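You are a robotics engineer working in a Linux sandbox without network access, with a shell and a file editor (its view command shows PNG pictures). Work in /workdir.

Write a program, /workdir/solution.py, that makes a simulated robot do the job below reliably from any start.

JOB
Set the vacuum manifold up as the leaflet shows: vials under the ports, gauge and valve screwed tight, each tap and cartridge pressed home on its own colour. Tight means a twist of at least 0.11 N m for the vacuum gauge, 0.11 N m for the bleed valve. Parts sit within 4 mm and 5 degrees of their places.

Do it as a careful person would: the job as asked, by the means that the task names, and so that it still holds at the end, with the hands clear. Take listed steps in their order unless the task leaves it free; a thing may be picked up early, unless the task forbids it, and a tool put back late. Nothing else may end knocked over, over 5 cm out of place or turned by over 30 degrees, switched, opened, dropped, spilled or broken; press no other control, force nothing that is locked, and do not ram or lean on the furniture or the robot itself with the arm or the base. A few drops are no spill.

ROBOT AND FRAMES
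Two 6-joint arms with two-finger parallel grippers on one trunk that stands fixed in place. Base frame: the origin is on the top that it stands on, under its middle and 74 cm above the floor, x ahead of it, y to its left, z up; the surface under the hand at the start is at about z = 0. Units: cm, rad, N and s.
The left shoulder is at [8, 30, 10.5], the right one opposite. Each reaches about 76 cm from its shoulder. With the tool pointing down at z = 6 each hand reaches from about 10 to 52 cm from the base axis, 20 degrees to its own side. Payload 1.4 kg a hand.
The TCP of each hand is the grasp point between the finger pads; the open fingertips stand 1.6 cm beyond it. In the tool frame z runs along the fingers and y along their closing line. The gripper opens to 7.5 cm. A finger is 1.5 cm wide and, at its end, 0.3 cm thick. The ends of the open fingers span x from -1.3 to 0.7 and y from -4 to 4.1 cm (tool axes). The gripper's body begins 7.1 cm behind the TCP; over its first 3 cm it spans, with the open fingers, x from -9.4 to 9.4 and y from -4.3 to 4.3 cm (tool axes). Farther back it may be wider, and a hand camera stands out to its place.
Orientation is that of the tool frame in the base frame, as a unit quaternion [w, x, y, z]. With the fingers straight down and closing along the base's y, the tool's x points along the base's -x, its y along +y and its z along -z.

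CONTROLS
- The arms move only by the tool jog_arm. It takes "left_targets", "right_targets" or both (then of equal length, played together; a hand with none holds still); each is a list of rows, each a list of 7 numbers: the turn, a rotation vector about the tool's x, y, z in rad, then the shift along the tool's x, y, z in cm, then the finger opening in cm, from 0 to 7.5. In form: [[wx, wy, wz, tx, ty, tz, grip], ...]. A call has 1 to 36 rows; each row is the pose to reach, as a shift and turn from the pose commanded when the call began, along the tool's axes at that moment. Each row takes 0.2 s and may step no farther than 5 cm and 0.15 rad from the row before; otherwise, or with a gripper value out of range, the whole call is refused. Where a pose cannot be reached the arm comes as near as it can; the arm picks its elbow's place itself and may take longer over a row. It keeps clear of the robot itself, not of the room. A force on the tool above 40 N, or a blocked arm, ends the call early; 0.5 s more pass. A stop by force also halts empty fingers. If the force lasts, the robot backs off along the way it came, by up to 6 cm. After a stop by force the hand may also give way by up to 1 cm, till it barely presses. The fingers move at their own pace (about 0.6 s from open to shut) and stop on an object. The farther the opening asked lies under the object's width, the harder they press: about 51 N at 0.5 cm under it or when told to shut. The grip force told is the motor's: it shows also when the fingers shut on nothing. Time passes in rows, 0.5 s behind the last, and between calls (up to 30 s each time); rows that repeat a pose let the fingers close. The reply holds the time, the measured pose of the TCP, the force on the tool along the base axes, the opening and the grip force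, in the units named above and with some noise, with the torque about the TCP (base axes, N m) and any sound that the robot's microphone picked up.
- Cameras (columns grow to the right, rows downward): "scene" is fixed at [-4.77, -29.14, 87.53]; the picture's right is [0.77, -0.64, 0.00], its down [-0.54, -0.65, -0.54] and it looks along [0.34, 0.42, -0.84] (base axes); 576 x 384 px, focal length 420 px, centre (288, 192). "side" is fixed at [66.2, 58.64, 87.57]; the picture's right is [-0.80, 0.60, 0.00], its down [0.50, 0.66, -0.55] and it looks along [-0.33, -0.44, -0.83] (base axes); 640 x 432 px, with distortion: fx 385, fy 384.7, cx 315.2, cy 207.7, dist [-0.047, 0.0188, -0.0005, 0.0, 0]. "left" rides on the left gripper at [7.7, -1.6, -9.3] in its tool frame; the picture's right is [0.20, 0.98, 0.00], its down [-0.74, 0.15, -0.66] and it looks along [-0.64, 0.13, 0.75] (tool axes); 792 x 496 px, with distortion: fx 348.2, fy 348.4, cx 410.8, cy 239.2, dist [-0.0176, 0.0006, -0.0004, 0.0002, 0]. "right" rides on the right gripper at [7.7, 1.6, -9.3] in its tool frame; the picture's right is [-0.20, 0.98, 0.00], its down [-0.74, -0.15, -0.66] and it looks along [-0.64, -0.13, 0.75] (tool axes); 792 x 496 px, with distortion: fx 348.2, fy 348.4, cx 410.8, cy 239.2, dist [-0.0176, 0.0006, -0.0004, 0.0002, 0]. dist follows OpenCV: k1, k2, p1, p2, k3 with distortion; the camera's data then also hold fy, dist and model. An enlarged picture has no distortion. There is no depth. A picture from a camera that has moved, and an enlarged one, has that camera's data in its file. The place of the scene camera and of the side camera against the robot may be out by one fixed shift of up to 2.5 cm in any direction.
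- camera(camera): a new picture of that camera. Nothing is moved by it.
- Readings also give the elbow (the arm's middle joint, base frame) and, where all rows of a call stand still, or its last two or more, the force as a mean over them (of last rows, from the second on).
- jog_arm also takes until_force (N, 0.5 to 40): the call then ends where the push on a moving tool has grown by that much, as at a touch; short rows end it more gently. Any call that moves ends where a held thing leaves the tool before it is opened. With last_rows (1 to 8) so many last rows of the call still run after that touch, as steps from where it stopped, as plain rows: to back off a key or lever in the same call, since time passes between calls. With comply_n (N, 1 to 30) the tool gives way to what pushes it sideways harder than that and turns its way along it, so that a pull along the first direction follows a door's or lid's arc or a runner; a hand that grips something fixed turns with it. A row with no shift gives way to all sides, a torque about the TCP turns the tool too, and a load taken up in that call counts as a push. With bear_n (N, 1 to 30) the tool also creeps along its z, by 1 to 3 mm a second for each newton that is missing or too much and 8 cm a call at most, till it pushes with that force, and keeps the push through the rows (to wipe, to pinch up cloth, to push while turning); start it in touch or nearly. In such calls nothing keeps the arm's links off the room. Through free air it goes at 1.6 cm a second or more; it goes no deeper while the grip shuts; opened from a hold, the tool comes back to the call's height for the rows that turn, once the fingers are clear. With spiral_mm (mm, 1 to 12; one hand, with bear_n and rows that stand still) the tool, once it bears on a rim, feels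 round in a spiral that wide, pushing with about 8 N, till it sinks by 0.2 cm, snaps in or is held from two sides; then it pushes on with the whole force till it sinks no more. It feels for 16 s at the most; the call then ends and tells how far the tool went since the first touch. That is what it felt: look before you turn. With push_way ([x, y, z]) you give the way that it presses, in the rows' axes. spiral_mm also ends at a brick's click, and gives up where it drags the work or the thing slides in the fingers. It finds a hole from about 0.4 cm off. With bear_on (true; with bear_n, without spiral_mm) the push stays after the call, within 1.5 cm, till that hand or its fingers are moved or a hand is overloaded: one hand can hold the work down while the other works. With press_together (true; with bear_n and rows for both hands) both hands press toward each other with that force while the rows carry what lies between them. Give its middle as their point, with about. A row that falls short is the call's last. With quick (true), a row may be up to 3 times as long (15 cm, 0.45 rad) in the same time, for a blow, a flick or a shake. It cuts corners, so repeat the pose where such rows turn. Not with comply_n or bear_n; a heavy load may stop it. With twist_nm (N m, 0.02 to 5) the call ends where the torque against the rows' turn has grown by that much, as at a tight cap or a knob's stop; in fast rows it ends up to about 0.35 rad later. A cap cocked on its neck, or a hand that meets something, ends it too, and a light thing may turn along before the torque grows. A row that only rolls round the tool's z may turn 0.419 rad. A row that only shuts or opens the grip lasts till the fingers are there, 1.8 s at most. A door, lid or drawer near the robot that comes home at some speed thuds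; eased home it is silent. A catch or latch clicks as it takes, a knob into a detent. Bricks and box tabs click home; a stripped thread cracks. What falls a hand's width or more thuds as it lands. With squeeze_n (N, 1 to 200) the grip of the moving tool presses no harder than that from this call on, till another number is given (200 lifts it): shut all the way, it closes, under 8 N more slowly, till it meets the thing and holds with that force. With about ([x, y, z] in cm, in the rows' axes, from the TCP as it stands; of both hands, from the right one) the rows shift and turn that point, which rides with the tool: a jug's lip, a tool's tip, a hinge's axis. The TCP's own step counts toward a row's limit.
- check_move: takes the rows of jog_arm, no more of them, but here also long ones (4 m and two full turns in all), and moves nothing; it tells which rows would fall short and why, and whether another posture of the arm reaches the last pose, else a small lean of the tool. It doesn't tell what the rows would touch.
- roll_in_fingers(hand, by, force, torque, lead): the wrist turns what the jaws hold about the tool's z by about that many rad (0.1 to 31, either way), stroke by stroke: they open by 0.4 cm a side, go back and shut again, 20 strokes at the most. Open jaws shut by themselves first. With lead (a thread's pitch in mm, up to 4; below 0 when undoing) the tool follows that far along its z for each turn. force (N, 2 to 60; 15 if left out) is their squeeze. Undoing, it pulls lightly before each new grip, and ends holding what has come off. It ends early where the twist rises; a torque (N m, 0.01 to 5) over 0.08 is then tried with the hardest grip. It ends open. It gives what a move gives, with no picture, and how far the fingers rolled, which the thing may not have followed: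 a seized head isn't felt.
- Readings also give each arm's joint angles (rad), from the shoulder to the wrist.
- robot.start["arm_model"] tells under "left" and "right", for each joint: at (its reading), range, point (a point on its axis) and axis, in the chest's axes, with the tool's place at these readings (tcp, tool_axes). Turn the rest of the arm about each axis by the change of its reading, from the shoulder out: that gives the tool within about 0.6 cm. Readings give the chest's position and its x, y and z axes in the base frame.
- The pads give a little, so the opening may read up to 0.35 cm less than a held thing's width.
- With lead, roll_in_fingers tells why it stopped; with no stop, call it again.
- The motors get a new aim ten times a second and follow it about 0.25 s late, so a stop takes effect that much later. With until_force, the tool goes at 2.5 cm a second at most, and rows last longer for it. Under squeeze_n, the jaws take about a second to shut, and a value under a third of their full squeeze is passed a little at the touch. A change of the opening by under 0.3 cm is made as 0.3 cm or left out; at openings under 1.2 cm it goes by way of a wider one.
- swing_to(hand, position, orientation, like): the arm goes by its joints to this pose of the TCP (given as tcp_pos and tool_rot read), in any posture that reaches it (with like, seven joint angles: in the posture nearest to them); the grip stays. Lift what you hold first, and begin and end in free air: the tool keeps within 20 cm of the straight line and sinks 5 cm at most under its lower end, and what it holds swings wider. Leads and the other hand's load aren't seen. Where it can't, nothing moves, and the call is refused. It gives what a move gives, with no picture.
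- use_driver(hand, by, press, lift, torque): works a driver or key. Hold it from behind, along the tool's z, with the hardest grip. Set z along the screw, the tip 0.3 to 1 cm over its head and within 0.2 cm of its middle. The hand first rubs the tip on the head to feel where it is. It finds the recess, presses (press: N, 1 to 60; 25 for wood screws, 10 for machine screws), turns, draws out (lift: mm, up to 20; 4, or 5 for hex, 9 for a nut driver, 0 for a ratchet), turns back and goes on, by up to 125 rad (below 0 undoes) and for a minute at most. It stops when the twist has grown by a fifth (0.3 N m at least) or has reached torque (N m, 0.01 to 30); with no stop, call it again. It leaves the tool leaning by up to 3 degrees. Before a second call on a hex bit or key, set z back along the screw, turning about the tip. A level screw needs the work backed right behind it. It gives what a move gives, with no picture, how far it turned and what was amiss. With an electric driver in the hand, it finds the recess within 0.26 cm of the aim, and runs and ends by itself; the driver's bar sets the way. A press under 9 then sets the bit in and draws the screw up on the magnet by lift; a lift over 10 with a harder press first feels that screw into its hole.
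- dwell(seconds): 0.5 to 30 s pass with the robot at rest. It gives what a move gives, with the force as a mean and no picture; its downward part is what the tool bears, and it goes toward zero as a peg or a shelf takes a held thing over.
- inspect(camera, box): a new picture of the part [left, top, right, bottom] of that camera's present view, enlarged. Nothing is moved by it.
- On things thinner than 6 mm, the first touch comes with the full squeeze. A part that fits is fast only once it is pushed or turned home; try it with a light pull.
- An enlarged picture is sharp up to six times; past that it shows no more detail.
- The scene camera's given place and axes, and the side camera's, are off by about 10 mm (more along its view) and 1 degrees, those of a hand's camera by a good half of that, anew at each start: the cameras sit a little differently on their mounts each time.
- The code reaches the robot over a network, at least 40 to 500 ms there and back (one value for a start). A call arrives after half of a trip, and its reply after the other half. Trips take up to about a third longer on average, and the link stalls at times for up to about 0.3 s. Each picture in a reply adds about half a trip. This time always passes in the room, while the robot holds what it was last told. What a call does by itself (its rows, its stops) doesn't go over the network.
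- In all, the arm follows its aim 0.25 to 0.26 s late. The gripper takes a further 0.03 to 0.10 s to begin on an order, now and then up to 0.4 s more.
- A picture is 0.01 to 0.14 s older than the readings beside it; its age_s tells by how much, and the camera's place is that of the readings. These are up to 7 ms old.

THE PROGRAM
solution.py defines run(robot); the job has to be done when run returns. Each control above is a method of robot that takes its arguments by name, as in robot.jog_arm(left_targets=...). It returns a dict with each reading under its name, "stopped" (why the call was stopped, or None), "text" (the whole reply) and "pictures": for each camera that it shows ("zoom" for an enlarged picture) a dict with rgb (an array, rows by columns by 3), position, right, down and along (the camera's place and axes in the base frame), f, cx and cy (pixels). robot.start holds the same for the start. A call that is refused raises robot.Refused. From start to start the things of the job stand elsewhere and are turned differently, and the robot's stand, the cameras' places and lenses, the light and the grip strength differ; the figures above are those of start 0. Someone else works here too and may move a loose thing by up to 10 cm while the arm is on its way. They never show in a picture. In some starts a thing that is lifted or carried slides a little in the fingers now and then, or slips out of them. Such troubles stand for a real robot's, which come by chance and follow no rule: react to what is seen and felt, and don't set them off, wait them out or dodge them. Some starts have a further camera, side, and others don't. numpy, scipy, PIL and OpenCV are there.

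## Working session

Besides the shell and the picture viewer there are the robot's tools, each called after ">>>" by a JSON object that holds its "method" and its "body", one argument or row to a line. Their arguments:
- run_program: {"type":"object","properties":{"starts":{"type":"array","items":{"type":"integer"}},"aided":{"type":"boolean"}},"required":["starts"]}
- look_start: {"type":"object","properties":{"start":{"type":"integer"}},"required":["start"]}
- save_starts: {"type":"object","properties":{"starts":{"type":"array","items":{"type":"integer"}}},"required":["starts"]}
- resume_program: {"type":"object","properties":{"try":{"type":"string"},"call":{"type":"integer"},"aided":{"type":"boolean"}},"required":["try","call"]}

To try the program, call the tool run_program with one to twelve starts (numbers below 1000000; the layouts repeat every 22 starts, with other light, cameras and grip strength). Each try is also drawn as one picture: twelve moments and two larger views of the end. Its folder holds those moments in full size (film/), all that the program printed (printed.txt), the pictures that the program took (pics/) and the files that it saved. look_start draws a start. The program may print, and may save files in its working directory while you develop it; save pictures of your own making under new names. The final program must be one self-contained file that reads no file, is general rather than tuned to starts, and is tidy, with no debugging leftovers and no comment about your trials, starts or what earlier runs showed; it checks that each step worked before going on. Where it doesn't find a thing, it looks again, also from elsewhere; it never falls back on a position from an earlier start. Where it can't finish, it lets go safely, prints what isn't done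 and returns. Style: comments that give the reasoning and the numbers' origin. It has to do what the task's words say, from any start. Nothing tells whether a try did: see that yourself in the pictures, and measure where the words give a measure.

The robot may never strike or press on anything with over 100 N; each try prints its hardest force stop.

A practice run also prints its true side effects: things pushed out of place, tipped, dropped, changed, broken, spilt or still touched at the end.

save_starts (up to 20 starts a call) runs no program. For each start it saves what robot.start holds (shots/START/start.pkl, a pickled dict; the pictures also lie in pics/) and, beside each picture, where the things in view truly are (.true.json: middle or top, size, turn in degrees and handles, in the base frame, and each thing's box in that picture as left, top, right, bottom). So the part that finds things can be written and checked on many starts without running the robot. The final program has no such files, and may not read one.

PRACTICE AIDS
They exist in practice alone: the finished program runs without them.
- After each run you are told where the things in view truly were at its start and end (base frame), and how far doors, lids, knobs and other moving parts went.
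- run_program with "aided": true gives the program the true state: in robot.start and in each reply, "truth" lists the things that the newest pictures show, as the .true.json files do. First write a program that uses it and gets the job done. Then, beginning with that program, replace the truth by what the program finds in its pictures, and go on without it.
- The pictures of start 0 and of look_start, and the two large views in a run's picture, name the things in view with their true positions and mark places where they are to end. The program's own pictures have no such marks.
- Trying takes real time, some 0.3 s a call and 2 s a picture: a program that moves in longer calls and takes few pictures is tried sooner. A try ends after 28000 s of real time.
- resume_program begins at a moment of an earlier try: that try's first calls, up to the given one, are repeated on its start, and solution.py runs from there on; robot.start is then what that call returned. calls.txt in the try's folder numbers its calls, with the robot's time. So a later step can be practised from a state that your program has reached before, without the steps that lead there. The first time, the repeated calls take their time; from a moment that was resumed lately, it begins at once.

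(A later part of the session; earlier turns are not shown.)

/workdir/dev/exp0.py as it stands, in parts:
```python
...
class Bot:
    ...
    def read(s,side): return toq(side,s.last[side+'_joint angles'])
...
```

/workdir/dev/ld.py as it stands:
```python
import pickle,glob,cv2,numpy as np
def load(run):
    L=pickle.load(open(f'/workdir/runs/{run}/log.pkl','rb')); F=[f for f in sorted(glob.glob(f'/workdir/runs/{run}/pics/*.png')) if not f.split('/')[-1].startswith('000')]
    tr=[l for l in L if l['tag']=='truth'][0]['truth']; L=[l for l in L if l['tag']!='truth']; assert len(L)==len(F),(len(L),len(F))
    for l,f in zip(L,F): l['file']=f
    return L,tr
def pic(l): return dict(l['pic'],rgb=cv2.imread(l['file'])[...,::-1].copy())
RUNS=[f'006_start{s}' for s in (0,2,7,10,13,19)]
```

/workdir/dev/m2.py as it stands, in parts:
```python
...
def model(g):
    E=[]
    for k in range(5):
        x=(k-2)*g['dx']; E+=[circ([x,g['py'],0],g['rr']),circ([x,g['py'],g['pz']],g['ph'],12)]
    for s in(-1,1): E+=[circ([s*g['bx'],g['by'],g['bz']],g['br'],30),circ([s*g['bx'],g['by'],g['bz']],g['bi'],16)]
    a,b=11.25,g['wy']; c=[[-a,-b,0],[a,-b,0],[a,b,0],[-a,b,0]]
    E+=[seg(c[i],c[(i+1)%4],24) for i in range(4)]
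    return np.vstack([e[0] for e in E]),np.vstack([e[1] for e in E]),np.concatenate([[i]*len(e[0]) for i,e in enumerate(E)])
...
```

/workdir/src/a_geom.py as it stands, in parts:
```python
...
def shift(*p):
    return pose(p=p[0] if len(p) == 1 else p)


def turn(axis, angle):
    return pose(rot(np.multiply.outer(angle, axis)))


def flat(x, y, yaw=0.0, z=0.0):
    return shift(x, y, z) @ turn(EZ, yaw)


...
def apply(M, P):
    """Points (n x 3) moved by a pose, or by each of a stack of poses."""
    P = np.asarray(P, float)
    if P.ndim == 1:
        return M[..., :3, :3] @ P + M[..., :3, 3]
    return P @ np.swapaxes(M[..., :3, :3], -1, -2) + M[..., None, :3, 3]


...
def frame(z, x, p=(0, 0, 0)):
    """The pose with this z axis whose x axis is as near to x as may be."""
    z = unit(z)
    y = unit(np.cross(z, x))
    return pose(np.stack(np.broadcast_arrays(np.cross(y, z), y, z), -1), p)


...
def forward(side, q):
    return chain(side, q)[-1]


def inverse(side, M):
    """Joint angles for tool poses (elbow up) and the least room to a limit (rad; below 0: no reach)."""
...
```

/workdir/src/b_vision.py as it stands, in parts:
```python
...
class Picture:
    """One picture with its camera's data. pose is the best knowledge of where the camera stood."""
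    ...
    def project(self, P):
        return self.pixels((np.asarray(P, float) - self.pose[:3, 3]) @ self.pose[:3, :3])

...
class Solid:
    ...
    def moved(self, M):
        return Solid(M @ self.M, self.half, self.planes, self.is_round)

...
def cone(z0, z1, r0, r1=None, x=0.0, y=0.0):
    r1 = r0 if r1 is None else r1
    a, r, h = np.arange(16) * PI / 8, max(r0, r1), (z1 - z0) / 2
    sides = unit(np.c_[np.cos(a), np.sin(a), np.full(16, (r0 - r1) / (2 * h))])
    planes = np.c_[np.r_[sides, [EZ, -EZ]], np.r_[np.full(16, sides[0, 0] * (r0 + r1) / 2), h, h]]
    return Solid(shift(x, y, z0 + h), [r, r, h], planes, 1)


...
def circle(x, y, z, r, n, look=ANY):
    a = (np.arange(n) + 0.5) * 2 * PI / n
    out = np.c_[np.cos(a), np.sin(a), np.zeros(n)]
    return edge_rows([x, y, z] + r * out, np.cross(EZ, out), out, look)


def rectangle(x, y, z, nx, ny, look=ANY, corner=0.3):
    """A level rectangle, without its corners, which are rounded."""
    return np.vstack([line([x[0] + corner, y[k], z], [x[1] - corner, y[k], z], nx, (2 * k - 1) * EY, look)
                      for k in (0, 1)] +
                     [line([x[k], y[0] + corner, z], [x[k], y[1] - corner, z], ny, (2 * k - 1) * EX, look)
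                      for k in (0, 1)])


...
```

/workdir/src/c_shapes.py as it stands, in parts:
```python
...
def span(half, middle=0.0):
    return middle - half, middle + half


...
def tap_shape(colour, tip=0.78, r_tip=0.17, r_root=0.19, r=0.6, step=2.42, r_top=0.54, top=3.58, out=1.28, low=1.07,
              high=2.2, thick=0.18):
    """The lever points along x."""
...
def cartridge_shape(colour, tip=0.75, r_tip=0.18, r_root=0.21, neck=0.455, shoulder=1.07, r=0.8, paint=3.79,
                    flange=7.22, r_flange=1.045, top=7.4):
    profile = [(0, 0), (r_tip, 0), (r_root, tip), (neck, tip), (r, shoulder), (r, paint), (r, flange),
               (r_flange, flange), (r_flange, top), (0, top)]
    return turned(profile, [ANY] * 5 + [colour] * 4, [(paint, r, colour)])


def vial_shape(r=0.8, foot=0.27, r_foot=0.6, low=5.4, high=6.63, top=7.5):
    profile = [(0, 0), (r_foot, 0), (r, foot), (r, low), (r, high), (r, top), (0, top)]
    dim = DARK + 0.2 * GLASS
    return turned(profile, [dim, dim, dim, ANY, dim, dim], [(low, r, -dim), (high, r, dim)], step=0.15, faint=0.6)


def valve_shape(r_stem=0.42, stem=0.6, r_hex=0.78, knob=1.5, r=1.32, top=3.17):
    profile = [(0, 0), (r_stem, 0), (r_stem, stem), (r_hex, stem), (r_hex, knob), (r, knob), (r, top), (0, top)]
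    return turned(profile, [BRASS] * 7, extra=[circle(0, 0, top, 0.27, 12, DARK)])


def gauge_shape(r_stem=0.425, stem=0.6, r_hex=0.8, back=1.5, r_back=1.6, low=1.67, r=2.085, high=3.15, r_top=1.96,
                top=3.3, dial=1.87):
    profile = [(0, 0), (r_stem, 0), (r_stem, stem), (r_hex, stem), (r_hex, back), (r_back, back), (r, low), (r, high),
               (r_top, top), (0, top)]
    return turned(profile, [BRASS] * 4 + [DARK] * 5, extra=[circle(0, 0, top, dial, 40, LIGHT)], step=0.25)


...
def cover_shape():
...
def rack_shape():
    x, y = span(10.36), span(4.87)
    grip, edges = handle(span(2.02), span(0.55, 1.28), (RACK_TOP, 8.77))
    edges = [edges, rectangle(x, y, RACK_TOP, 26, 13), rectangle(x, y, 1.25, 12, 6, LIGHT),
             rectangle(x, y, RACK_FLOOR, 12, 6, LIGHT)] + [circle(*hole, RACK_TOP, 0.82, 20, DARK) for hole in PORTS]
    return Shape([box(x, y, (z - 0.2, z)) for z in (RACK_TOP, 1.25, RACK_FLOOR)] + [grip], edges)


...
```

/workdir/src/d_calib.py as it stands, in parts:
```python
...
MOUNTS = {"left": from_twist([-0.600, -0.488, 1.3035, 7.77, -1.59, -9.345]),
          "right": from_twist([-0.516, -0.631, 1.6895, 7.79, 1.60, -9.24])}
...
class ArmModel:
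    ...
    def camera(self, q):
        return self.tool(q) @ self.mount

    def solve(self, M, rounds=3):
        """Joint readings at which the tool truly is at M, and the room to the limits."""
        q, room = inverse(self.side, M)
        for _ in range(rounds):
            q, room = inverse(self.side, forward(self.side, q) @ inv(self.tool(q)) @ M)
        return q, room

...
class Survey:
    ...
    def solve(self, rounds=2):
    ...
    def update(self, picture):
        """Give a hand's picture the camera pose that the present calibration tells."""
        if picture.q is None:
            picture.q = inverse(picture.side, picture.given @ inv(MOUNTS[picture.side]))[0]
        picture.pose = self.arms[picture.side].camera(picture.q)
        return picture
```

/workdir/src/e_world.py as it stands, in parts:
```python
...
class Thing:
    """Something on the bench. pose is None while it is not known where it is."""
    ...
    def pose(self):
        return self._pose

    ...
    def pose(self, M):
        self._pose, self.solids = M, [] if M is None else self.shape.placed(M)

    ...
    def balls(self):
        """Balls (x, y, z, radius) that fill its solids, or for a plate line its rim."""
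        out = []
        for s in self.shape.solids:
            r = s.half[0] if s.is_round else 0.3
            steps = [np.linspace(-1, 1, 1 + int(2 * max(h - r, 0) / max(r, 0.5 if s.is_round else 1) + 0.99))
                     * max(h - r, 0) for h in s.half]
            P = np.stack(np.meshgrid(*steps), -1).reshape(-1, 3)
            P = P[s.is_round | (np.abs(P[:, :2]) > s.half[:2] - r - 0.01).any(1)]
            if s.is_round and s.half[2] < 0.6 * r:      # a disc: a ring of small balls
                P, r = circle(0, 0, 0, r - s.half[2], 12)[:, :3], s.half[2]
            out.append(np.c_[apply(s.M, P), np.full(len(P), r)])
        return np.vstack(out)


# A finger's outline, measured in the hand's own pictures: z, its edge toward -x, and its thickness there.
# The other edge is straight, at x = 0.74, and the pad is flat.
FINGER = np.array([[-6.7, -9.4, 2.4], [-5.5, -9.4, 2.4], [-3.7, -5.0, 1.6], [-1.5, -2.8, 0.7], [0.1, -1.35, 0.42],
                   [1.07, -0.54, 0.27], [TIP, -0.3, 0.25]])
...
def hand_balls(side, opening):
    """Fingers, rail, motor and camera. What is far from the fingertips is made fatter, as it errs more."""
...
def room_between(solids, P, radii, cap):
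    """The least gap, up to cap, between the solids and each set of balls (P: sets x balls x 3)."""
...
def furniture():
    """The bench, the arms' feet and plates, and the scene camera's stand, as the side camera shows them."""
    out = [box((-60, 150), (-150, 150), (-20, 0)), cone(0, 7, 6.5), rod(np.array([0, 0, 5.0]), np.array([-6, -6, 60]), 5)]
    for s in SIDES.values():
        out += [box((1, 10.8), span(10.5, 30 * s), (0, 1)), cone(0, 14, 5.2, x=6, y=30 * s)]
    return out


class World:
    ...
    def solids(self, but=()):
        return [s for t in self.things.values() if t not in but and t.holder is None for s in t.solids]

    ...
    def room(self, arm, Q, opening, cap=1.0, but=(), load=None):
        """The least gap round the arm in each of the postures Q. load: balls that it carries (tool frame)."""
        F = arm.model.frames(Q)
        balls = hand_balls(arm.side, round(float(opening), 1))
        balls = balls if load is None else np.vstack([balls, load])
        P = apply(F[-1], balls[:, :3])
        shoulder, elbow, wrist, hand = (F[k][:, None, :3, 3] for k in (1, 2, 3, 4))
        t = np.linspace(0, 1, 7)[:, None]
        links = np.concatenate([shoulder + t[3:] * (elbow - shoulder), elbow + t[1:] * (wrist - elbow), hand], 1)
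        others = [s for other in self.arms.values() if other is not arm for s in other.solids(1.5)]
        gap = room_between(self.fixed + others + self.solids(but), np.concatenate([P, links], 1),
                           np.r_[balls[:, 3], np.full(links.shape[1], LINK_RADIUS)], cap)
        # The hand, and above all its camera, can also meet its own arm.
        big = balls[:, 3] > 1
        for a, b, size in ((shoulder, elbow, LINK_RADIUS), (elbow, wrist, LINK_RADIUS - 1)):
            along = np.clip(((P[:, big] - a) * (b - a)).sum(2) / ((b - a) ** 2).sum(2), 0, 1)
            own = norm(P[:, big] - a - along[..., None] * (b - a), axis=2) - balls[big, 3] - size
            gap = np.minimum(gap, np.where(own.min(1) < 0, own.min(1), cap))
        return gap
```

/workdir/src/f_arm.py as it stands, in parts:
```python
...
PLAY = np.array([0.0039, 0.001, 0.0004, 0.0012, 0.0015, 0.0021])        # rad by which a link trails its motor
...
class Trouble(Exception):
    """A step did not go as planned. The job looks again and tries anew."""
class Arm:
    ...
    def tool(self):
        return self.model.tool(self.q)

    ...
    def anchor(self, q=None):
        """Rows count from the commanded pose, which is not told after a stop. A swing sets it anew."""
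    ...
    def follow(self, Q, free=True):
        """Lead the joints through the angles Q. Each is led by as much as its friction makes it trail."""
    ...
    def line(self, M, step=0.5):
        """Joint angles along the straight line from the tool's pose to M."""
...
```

```bash
cd /workdir/src; python3 - <<'E'
s=open('e_world.py').read()
a=s.index('        out = []\n        for s in self.shape.solids:'); b=s.index("# A finger's outline")
s=s[:a]+'''        out = []
        for s in self.shape.solids:
            a, b, h = s.half
            if not s.is_round:
                r = min(h, 0.5)
                P = rectangle(span(max(a - r, 0)), span(max(b - r, 0)), r - h, int(a * 2) + 1, int(b * 2) + 1, corner=-0.2)
            elif h < 0.6 * a:
                r = max(h, 0.2)
                P = circle(0, 0, 0, max(a - r, 0), 10)
            else:
                r, P = a, line([0, 0, min(a / 2 - h, -0.01)], [0, 0, max(h - a / 2, 0.01)], int(2 * h / a))
            out.append(np.c_[apply(s.M, P[:, :3]), np.full(len(P), r)])
        return np.vstack(out)


'''+s[b:]
s=s.replace('out = [box((-60, 150), (-150, 150), (-20, 0)), cone(0, 7, 6.5), rod(','out = [cone(0, 7, 6.5), rod(').replace("The bench, the arms' feet","The arms' feet")
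s=s.replace('''        """The least gap round the arm in each of the postures Q. load: balls that it carries (tool frame)."""''','''        """The least gap round the arm in each of the postures Q, and the height of the hand's lowest point.
        load: balls that it carries (tool frame)."""''')
s=s.replace('''        return gap
''','''        return gap, (P[..., 2] - balls[:, 3] - 0.2 * big).min(1)
''')
open('e_world.py','w').write(s)
E
cat > g_plan.py <<'E'
from f_arm import *  #dev


# ======================================================================================
# Ways through the air
# ======================================================================================

AIR, HEADROOM = 1.5, 9.5        # gap kept on the way; height kept, so that a vial that was moved is still cleared
RANDOM = np.random.default_rng(0)


def carried(arm):
    if arm.load is None:
        return None
    return np.c_[apply(inv(arm.load.grip), arm.load.balls[:, :3]), arm.load.balls[:, 3]]


def distances(side, Q):
    """Way (cm) of the hand's outer points from each posture to the next."""
    P = apply(forward(side, Q), [[0, 0, 4], [10, 0, -11], [-9, 0, -8]])
    return norm(np.diff(P, axis=0), axis=2).max(1)


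def between(side, a, b, step=1.5):
    rough = a + np.outer(np.linspace(0, 1, 9), b - a)
    return a + np.outer(np.linspace(0, 1, int(8 * distances(side, rough).max() / step) + 2), b - a)


def freedom(world, arm, Q, opening):
    gap, low = world.room(arm, Q, opening, AIR, load=carried(arm))
    return np.stack([gap, np.minimum(low, HEADROOM)], 1)


def route(world, arm, start, goal, opening):
    """Postures from start to goal that keep clear. Near its ends a way may be as tight as these are."""
    ends = freedom(world, arm, np.array([start, goal]), opening)
    at_ends = forward(arm.side, np.array([start, goal]))[:, :3, 3]

    def clear(Q):
        away = norm(forward(arm.side, Q)[:, None, :3, 3] - at_ends, axis=2)
        need = ends - [0.05, 0.3] + np.maximum(away - 2, 0)[..., None] * [0.08, 0.25]
        return (freedom(world, arm, Q, opening) >= np.minimum(need.min(1), [AIR, HEADROOM]) - 0.01).all(1)

    @functools.cache
    def linked(i, j):
        Q = between(arm.side, stops[i], stops[j])
        return clear(Q[2::4] if len(Q) > 8 else Q).all() and clear(Q).all()

    stops = [start, goal]
    if linked(0, 1):
        return between(arm.side, start, goal)
    # Try stops on the way, the shortest detours first. Most of them have the arm raised.
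    share, raised = RANDOM.choice([0, 0.25, 0.5, 0.75, 1], (300, 1)), RANDOM.uniform(0, 1, (300, 1))
    Q = start + share * (goal - start) + raised * (RANDOM.normal(0, 0.4, (300, 6)) - [0, 0.45, 0.15, 0.1, 0, 0])
    Q = np.clip(Q, Q_LOW + 0.05, Q_HIGH - 0.05)
    Q = Q[clear(Q) & (np.abs(inverse(arm.side, forward(arm.side, Q))[0] - Q).max(1) < 0.01)
          & (inverse(arm.side, forward(arm.side, Q))[1] > 0.04)]
    size = np.array([1.5, 1.5, 1.2, 0.8, 0.8, 0.6])
    stops += list(Q[np.argsort(norm((Q - start) * size, axis=1) + norm((Q - goal) * size, axis=1))][::2][:70])
    firsts, lasts = [], []
    for k in range(2, len(stops)):
        lasts += [k] * bool(linked(k, 1))
        firsts += [k] * bool(linked(0, k))
        for i, j in [(k, j) for j in lasts[::-1][:4] if k in firsts] + [(i, k) for i in firsts[:4] if k in lasts]:
            if i == j or linked(i, j):
                way = [start, stops[i], stops[j], goal]
                return np.vstack([between(arm.side, a, b) for a, b in zip(way, way[1:])])
    raise Trouble(f"no free way for the {arm.side} arm")


def column(world, arm, M, opening, way=EZ):
    """Postures from the tool pose M straight up (or along way), till the hand is in free air or can go no farther."""
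    Q, reach = arm.model.solve(shift(np.outer(np.arange(0, 16, 0.7), way)) @ M)
    gap, low = freedom(world, arm, Q, opening).T
    worse = (reach < min(0.03, reach[0] - 0.001)) | (gap < min(gap[0] - 0.15, 0.3))
    done = (gap >= AIR) & (low >= HEADROOM)
    return Q[:min(np.argmax(np.r_[worse, True]), np.argmax(np.r_[done, True]) + 1)]


def paced(side, Q, speed):
    """The rows (0.2 s each) that run through Q at speed cm a row, with a soft start and end."""
    way = np.r_[0, np.cumsum(np.maximum(distances(side, Q), 22 * np.abs(np.diff(Q, axis=0)).max(1)))]
    marks = [0.0]
    while marks[-1] < way[-1]:
        marks.append(marks[-1] + min(speed, 0.7 + 0.6 * marks[-1], 0.5 + 0.35 * (way[-1] - marks[-1])))
    return np.stack([np.interp(marks[1:] or [0], way, q) for q in Q.T], 1)


def travel(world, arm, M, opening=None, way=EZ):
    """Rise, cross over and come down (against way) to the tool pose M. An empty hand sets its opening aloft."""
    if arm.adrift:
        arm.anchor()
    widest = max(arm.opening, opening or 0)
    up, down = column(world, arm, arm.tool, arm.opening), column(world, arm, M, opening or arm.opening, way)[::-1]
    across = route(world, arm, up[-1], down[0], widest)
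    if opening is not None and abs(opening - arm.grip) > 0.25:
        if len(up) > 1:
            arm.follow(paced(arm.side, up, 3))
        up, arm.grip = up[-1:], float(opening)
    arm.follow(paced(arm.side, np.vstack([up, across, down]), 3.6))


def travel_joints(world, arm, q, opening=None):
    travel(world, arm, arm.model.tool(np.asarray(q, float)), opening)


# ======================================================================================
# Grips. A grip is the tool's pose in the thing's frame. Round parts take it from any side.
# ======================================================================================

# For each kind: the radius where it is held, heights for grips from the side and from the top, the squeeze (N).
HOLDS = {"tap": (0.56, [2.8, 3.05, 3.25], [3.0], 45), "cartridge": (0.8, [2.8, 3.8, 4.8, 5.8], [], 45),
         "vial": (0.8, [4.0, 5.5, 6.8], [6.6, 7.0], 18), "valve": (1.32, [2.35], [2.35], 45),
         "gauge": (2.085, [2.4], [2.4], 45), "rack": (None, [], [7.3], 50), "cover": (None, [], [4.7], 50)}
PAD_END = np.array([[0.74, 1.15], [0.6, TIP], [-0.3, TIP], [-0.54, 1.07], [-1.35, 0.1]])      # x, z


def leaning_grip(slant, flip, height, pad):
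    """The tool leans by slant from the part's axis toward its x. pad: the pads' point (x, z) on that axis."""
    sin, cos = np.sin(slant), np.cos(slant)
    return frame([-sin, 0, -cos], flip * np.array([-cos, 0, sin]), [0, 0, height]) @ shift(-pad[0], 0, -pad[1])


class Grips:
    """The grips for one kind of thing: poses, widths, costs, and how far each leans from the axis."""

    def __init__(self, kind):
        radius, sides, tops, self.squeeze = HOLDS[kind]
        rows = []
        for flip in (1, -1):
            if radius is None:
                half, y = (2.02, 1.28) if kind == "rack" else (2.48, 1.8)
                rows += [(flat(0, y, k * PI / 2) @ leaning_grip(slant, flip, tops[0], (0, 0.3)),
                          2 * half if k % 2 else 1.1, slant + 1.5 * (k % 2), slant)
                         for k in range(4) for slant in np.radians([0, 10, 20, 30, 40])]
                continue
            for slant in np.radians([0, 10, 20, 30]):
                rows += [(leaning_grip(slant, flip, h, (0.1, 0.65)), 2 * radius, 0.4 * k, slant) for k, h in enumerate(tops)]
            for slant in np.radians([42, 48, 56, 65, 77, 90, 105, 120, 135]):
                inward = np.array([flip * np.cos(slant), np.sin(slant)])
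                # How far the fingers reach past the axis: no farther than the bench under a lying part lets them.
                for past in sorted({min(radius - 0.17, 1.0), min(radius - 0.17, 1.0) - 0.15 * (1 + (radius > 1))}):
                    pad = np.array([0.1, 0.9])
                    pad = pad + ((PAD_END @ inward).max() - past - pad @ inward) * inward
                    rows += [(leaning_grip(slant, flip, h, pad), 2 * radius, 0.5 / past - 0.3, slant) for h in sides]
        self.poses, self.widths, self.costs, self.slants = (np.array(v) for v in zip(*rows))
        self.turns = turn(EZ, np.arange(1 if radius is None else 24) * PI / 12)


GRIPS = {kind: Grips(kind) for kind in HOLDS}


class Options:
    """For each grip of a thing at M: the cost of its best side, with the tool's pose and the opening for it.

    The arm must reach there and lift higher. A hand that takes the thing has the thing in its way too.
    """

    def __init__(self, world, arm, thing, M, wanted, taking, lift, but=(), extra=None):
        grips, count = GRIPS[thing.kind], len(wanted)
        self.cost, self.tool, self.opening = np.full(count, np.inf), np.zeros((count, 4, 4)), np.zeros(count)
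        style, side = (k.ravel() for k in np.meshgrid(np.flatnonzero(wanted), np.arange(len(grips.turns))))
        local = grips.turns[side] @ grips.poses[style]
        tools = M @ local
        lean = np.abs(tools[:, 2, 1])       # of the closing line: jaws that lean press a lying part aside
        keep = (tools[:, 2, 2] < 0.05) & (lean < 0.45) & (inverse(arm.side, tools)[1] > -0.1)
        style, local, tools, lean = style[keep], local[keep], tools[keep], lean[keep]
        if not len(style):
            return
        Q, reach = arm.model.solve(tools, 2)
        reach = np.minimum(reach, arm.model.solve(shift(0, 0, lift) @ tools, 1)[1] + 0.03)
        cost = np.where(reach > 0.06, 0.12 / np.clip(reach, 0.06, 0.4) + 4 * lean, np.inf)
        cost += 0 if extra is None else extra(tools, Q)
        width, gap, opening = grips.widths[style], np.full(len(style), -1.0), np.zeros(len(style))
        own = [s.moved(M) for s in thing.shape.solids] if taking else []
        for w in np.unique(width):
            k = np.flatnonzero(np.isfinite(cost) & (width == w))
            balls = hand_balls(arm.side, round(w, 1))
            k = k[(apply(tools[k], balls[:, :3])[..., 2] - balls[:, 3]).min(1) > 0.05]
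            if taking and len(k):       # the shut jaws must bear on nothing but the part's waist
                k = k[room_between(thing.shape.solids, apply(local[k], balls[:, :3]), balls[:, 3], 0.1) > -0.1]
            for spare in (0.25, 0.5, 0.9) if taking else (0.45,):
                if not len(k):
                    break
                now, low = world.room(arm, Q[k], w + 2 * spare, 0.9, [thing, *but])
                balls = hand_balls(arm.side, round(w + 2 * spare, 1))
                now = np.minimum(now, room_between(own, apply(tools[k], balls[:, :3]), balls[:, 3], 0.9))
                better = (now > gap[k]) & (low > 0.06)
                gap[k[better]], opening[k[better]] = now[better], w + 2 * spare
                k = k[better & (now > spare - 0.1)]
        cost += np.where(gap > 0.06, 0.4 / (np.abs(gap) + 0.04), np.inf)
        for k in np.argsort(-cost):
            self.cost[style[k]], self.tool[style[k]], self.opening[style[k]] = cost[k], tools[k], opening[k]
E
cat > h_eyes.py <<'E'
from g_plan import *  #dev


# ======================================================================================
# Taking pictures
# ======================================================================================

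class Eyes:
    def __init__(self, robot, world, survey):
        self.robot, self.world, self.survey = robot, world, survey
        self.lenses = {name: Picture(data) for name, data in robot.start["pictures"].items()}

    def lens(self, camera):
        """A camera's lens at the place where the camera is now."""
        lens = self.lenses[camera]
        if camera in SIDES:
            arm = self.world.arms[camera]
            lens.pose = arm.model.camera(arm.q)
        return lens

    def robot_solids(self, eye):
        return [s for arm in self.world.arms.values() for s in arm.solids() if s.gap(eye) > 0.5]

    def take(self, camera, centre=None, radius=None):
        """A picture, enlarged round a ball if one is given."""
        lens = self.lens(camera)
        if centre is None:
            picture = Picture(self.robot.camera(camera=camera)["pictures"][camera])
        else:
            half = lens.size / 2 * np.clip(radius * lens.f / norm(centre - lens.pose[:3, 3]) / (lens.size[1] / 2), 1 / 6, 1)
            middle = np.clip(lens.project(centre), half, lens.size - half)
            reply = self.robot.inspect(camera=camera, box=np.r_[middle - half, middle + half].round().tolist())
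            picture = Picture(reply["pictures"]["zoom"])
        # An enlarged picture may look in a direction of its own.
        picture.camera = camera
        if camera in SIDES:
            arm = self.world.arms[camera]
            picture.side, picture.opening = camera, arm.opening
            picture.q = inverse(camera, picture.given @ inv(MOUNTS[camera]))[0] - PLAY * arm.way
            self.survey.update(picture)
        else:
            picture.pose = lens.pose @ inv(lens.given) @ picture.given
        picture.robot = self.robot_solids(picture.pose[:3, 3])
        return picture
E
python3 -c "
from h_eyes import *
for k,g in GRIPS.items(): print(k,len(g.poses),end=' ')
for sh in (tap_shape(ANY),cartridge_shape(ANY),vial_shape(),gauge_shape(),valve_shape(),rack_shape(),cover_shape()): print(len(Thing('a',sh).balls),end=' ')
import sys; sys.path.insert(0,'../dev')
from ld import *
L,tr=load('007_start0'); print(L[0]['pic'],L[1]['pic']); print(list(tr))
"
```

```text
tap 116 cartridge 144 vial 124 valve 44 gauge 44 rack 40 cover 40 22 30 27 41 12 200 109 {'position': array([32.39, 31.99, 22.6 ]), 'right': array([0.1409, 0.9673, 0.211 ]), 'down': array([ 0.2055, -0.2371,  0.9495]), 'along': array([ 0.9685, -0.0903, -0.2322]), 'f': 348.2, 'cx': 410.8, 'cy': 239.2, 'fy': 348.4, 'dist': array([-0.0176,  0.0006, -0.0004,  0.0002,  0.    ]), 'model': 'radial', 'age_s': 0.028} {'position': array([32.4, 32. , 22.6]), 'right': array([0.1409, 0.9672, 0.2117]), 'down': array([ 0.2052, -0.2377,  0.9494]), 'along': array([ 0.9686, -0.0902, -0.2319]), 'f': 1048.6, 'cx': 353.5, 'cy': 657.6, 'age_s': 0.018}
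['manifold tank', 'manifold tube rack', 'manifold cover', 'vial36', 'vial20', 'vial40', 'vial17', 'vial63', 'red manifold tap', 'red cartridge', 'yellow manifold tap', 'yellow cartridge', 'green manifold tap', 'green cartridge', 'blue manifold tap', 'blue cartridge']
```

```bash
cd /workdir/src; sed -i '/An enlarged picture may look in a direction/d' h_eyes.py; sed -n 1,24p ../dev/g1.py; python3 - <<'E'
import sys; sys.path.insert(0,'../dev')
from dv import *
SS=pickle.load(open('../dev/S4.pkl','rb'))
X=np.array([S.arms[s].x for S,*_ in SS.values() for s in SIDES]); print(X.mean(0)); print(X.std(0))
E
```

```text
from dv import *
import m2
from vis0 import Cam
V=pickle.load(open('V2.pkl','rb'))
def cover(dx=3.8,py=-2.43,rr=1.39,bx=7.2,by=3.17,bz=1.0,br=1.0,bi=.58,pz=.8,ph=.19,wx=11.25,wy=5.7):
    E=[rectangle((-wx,wx),(-wy,wy),0,0.8,corner=.6)]
    for k,c in enumerate(COLOURS.values()): E+=[circle((k-2)*dx,py,0,rr,28,c),circle((k-2)*dx,py,pz,ph,8,DARK)]
    for s in(-1,1): E+=[circle(s*bx,by,bz,br,24),circle(s*bx,by,bz,bi,12,DARK)]
    return Shape([cone(0,pz,.65,x=(k-2)*dx,y=py) for k in range(5)],E)
if __name__=='__main__':
  out={}
  for r in RUNS:
    L,tr=load(r); S=Survey(); t=tr['manifold cover']; mk=Mark(flat(*t['centre'][:2],np.radians(t['yaw']),3.6),(0.05,0.3,3.6)); ps=[]
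    for l in L:
        if l['zoom'] or 'cover' not in l['tag']: continue
        v=[v for v in V if v['s']==r and np.allclose(v['cmd'],l['cmd'])]
        if not v: continue
        p=S.update(P_(l)); f=fit(cover(),p.pose@v[0]['CO'],[p],spread(5,3),(3,2,2)); S.add(p,mk,f); ps.append((p,f.score))
    S.solve(8); E=np.array([to_twist(inv(S.arms[s].camera(q)@seen)@m.pose) for s in SIDES for q,m,seen,W in S.sightings[s]])
    print(r,len(ps),np.mean([s for p,s in ps]).round(2),np.degrees(E[:,:3].std(0)),E[:,3:].std(0),S.arms['left'].x[42:])
    out[r]=(S,mk)
  pickle.dump(out,open('S1.pkl','wb'))
  r=RUNS[0]; S,mk=out[r]; L,tr=load(r); ps=[S.update(P_(l)) for l in L if l['tag']=='cal blocks' and l['side']=='left']
  sheet([ortho(p,flat(40,0,0,4.4),(-16,16),(-24,24),18) for p in ps[3:6]],3)
[-0.002 -0.015  0.004 -0.005  0.    -0.26   0.001  0.003  0.    -0.055  0.007 -0.006 -0.     0.007  0.001 -0.001  0.007 -0.006 -0.    -0.003 -0.001 -0.     0.007  0.013
  0.004 -0.    -0.     0.02   0.008  0.031  0.     0.002 -0.007  0.02   0.004 -0.001 -0.001 -0.002 -0.002  0.068  0.017 -0.015  0.012 -0.006  0.01 ]
[0.003 0.005 0.011 0.093 0.187 0.201 0.003 0.006 0.    0.027 0.028 0.004 0.002 0.009 0.002 0.003 0.028 0.042 0.002 0.028 0.003 0.008 0.028 0.038 0.021 0.    0.004 0.023
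 0.027 0.045 0.    0.002 0.036 0.024 0.053 0.019 0.006 0.006 0.005 0.372 0.317 0.683 0.005 0.004 0.004]
```

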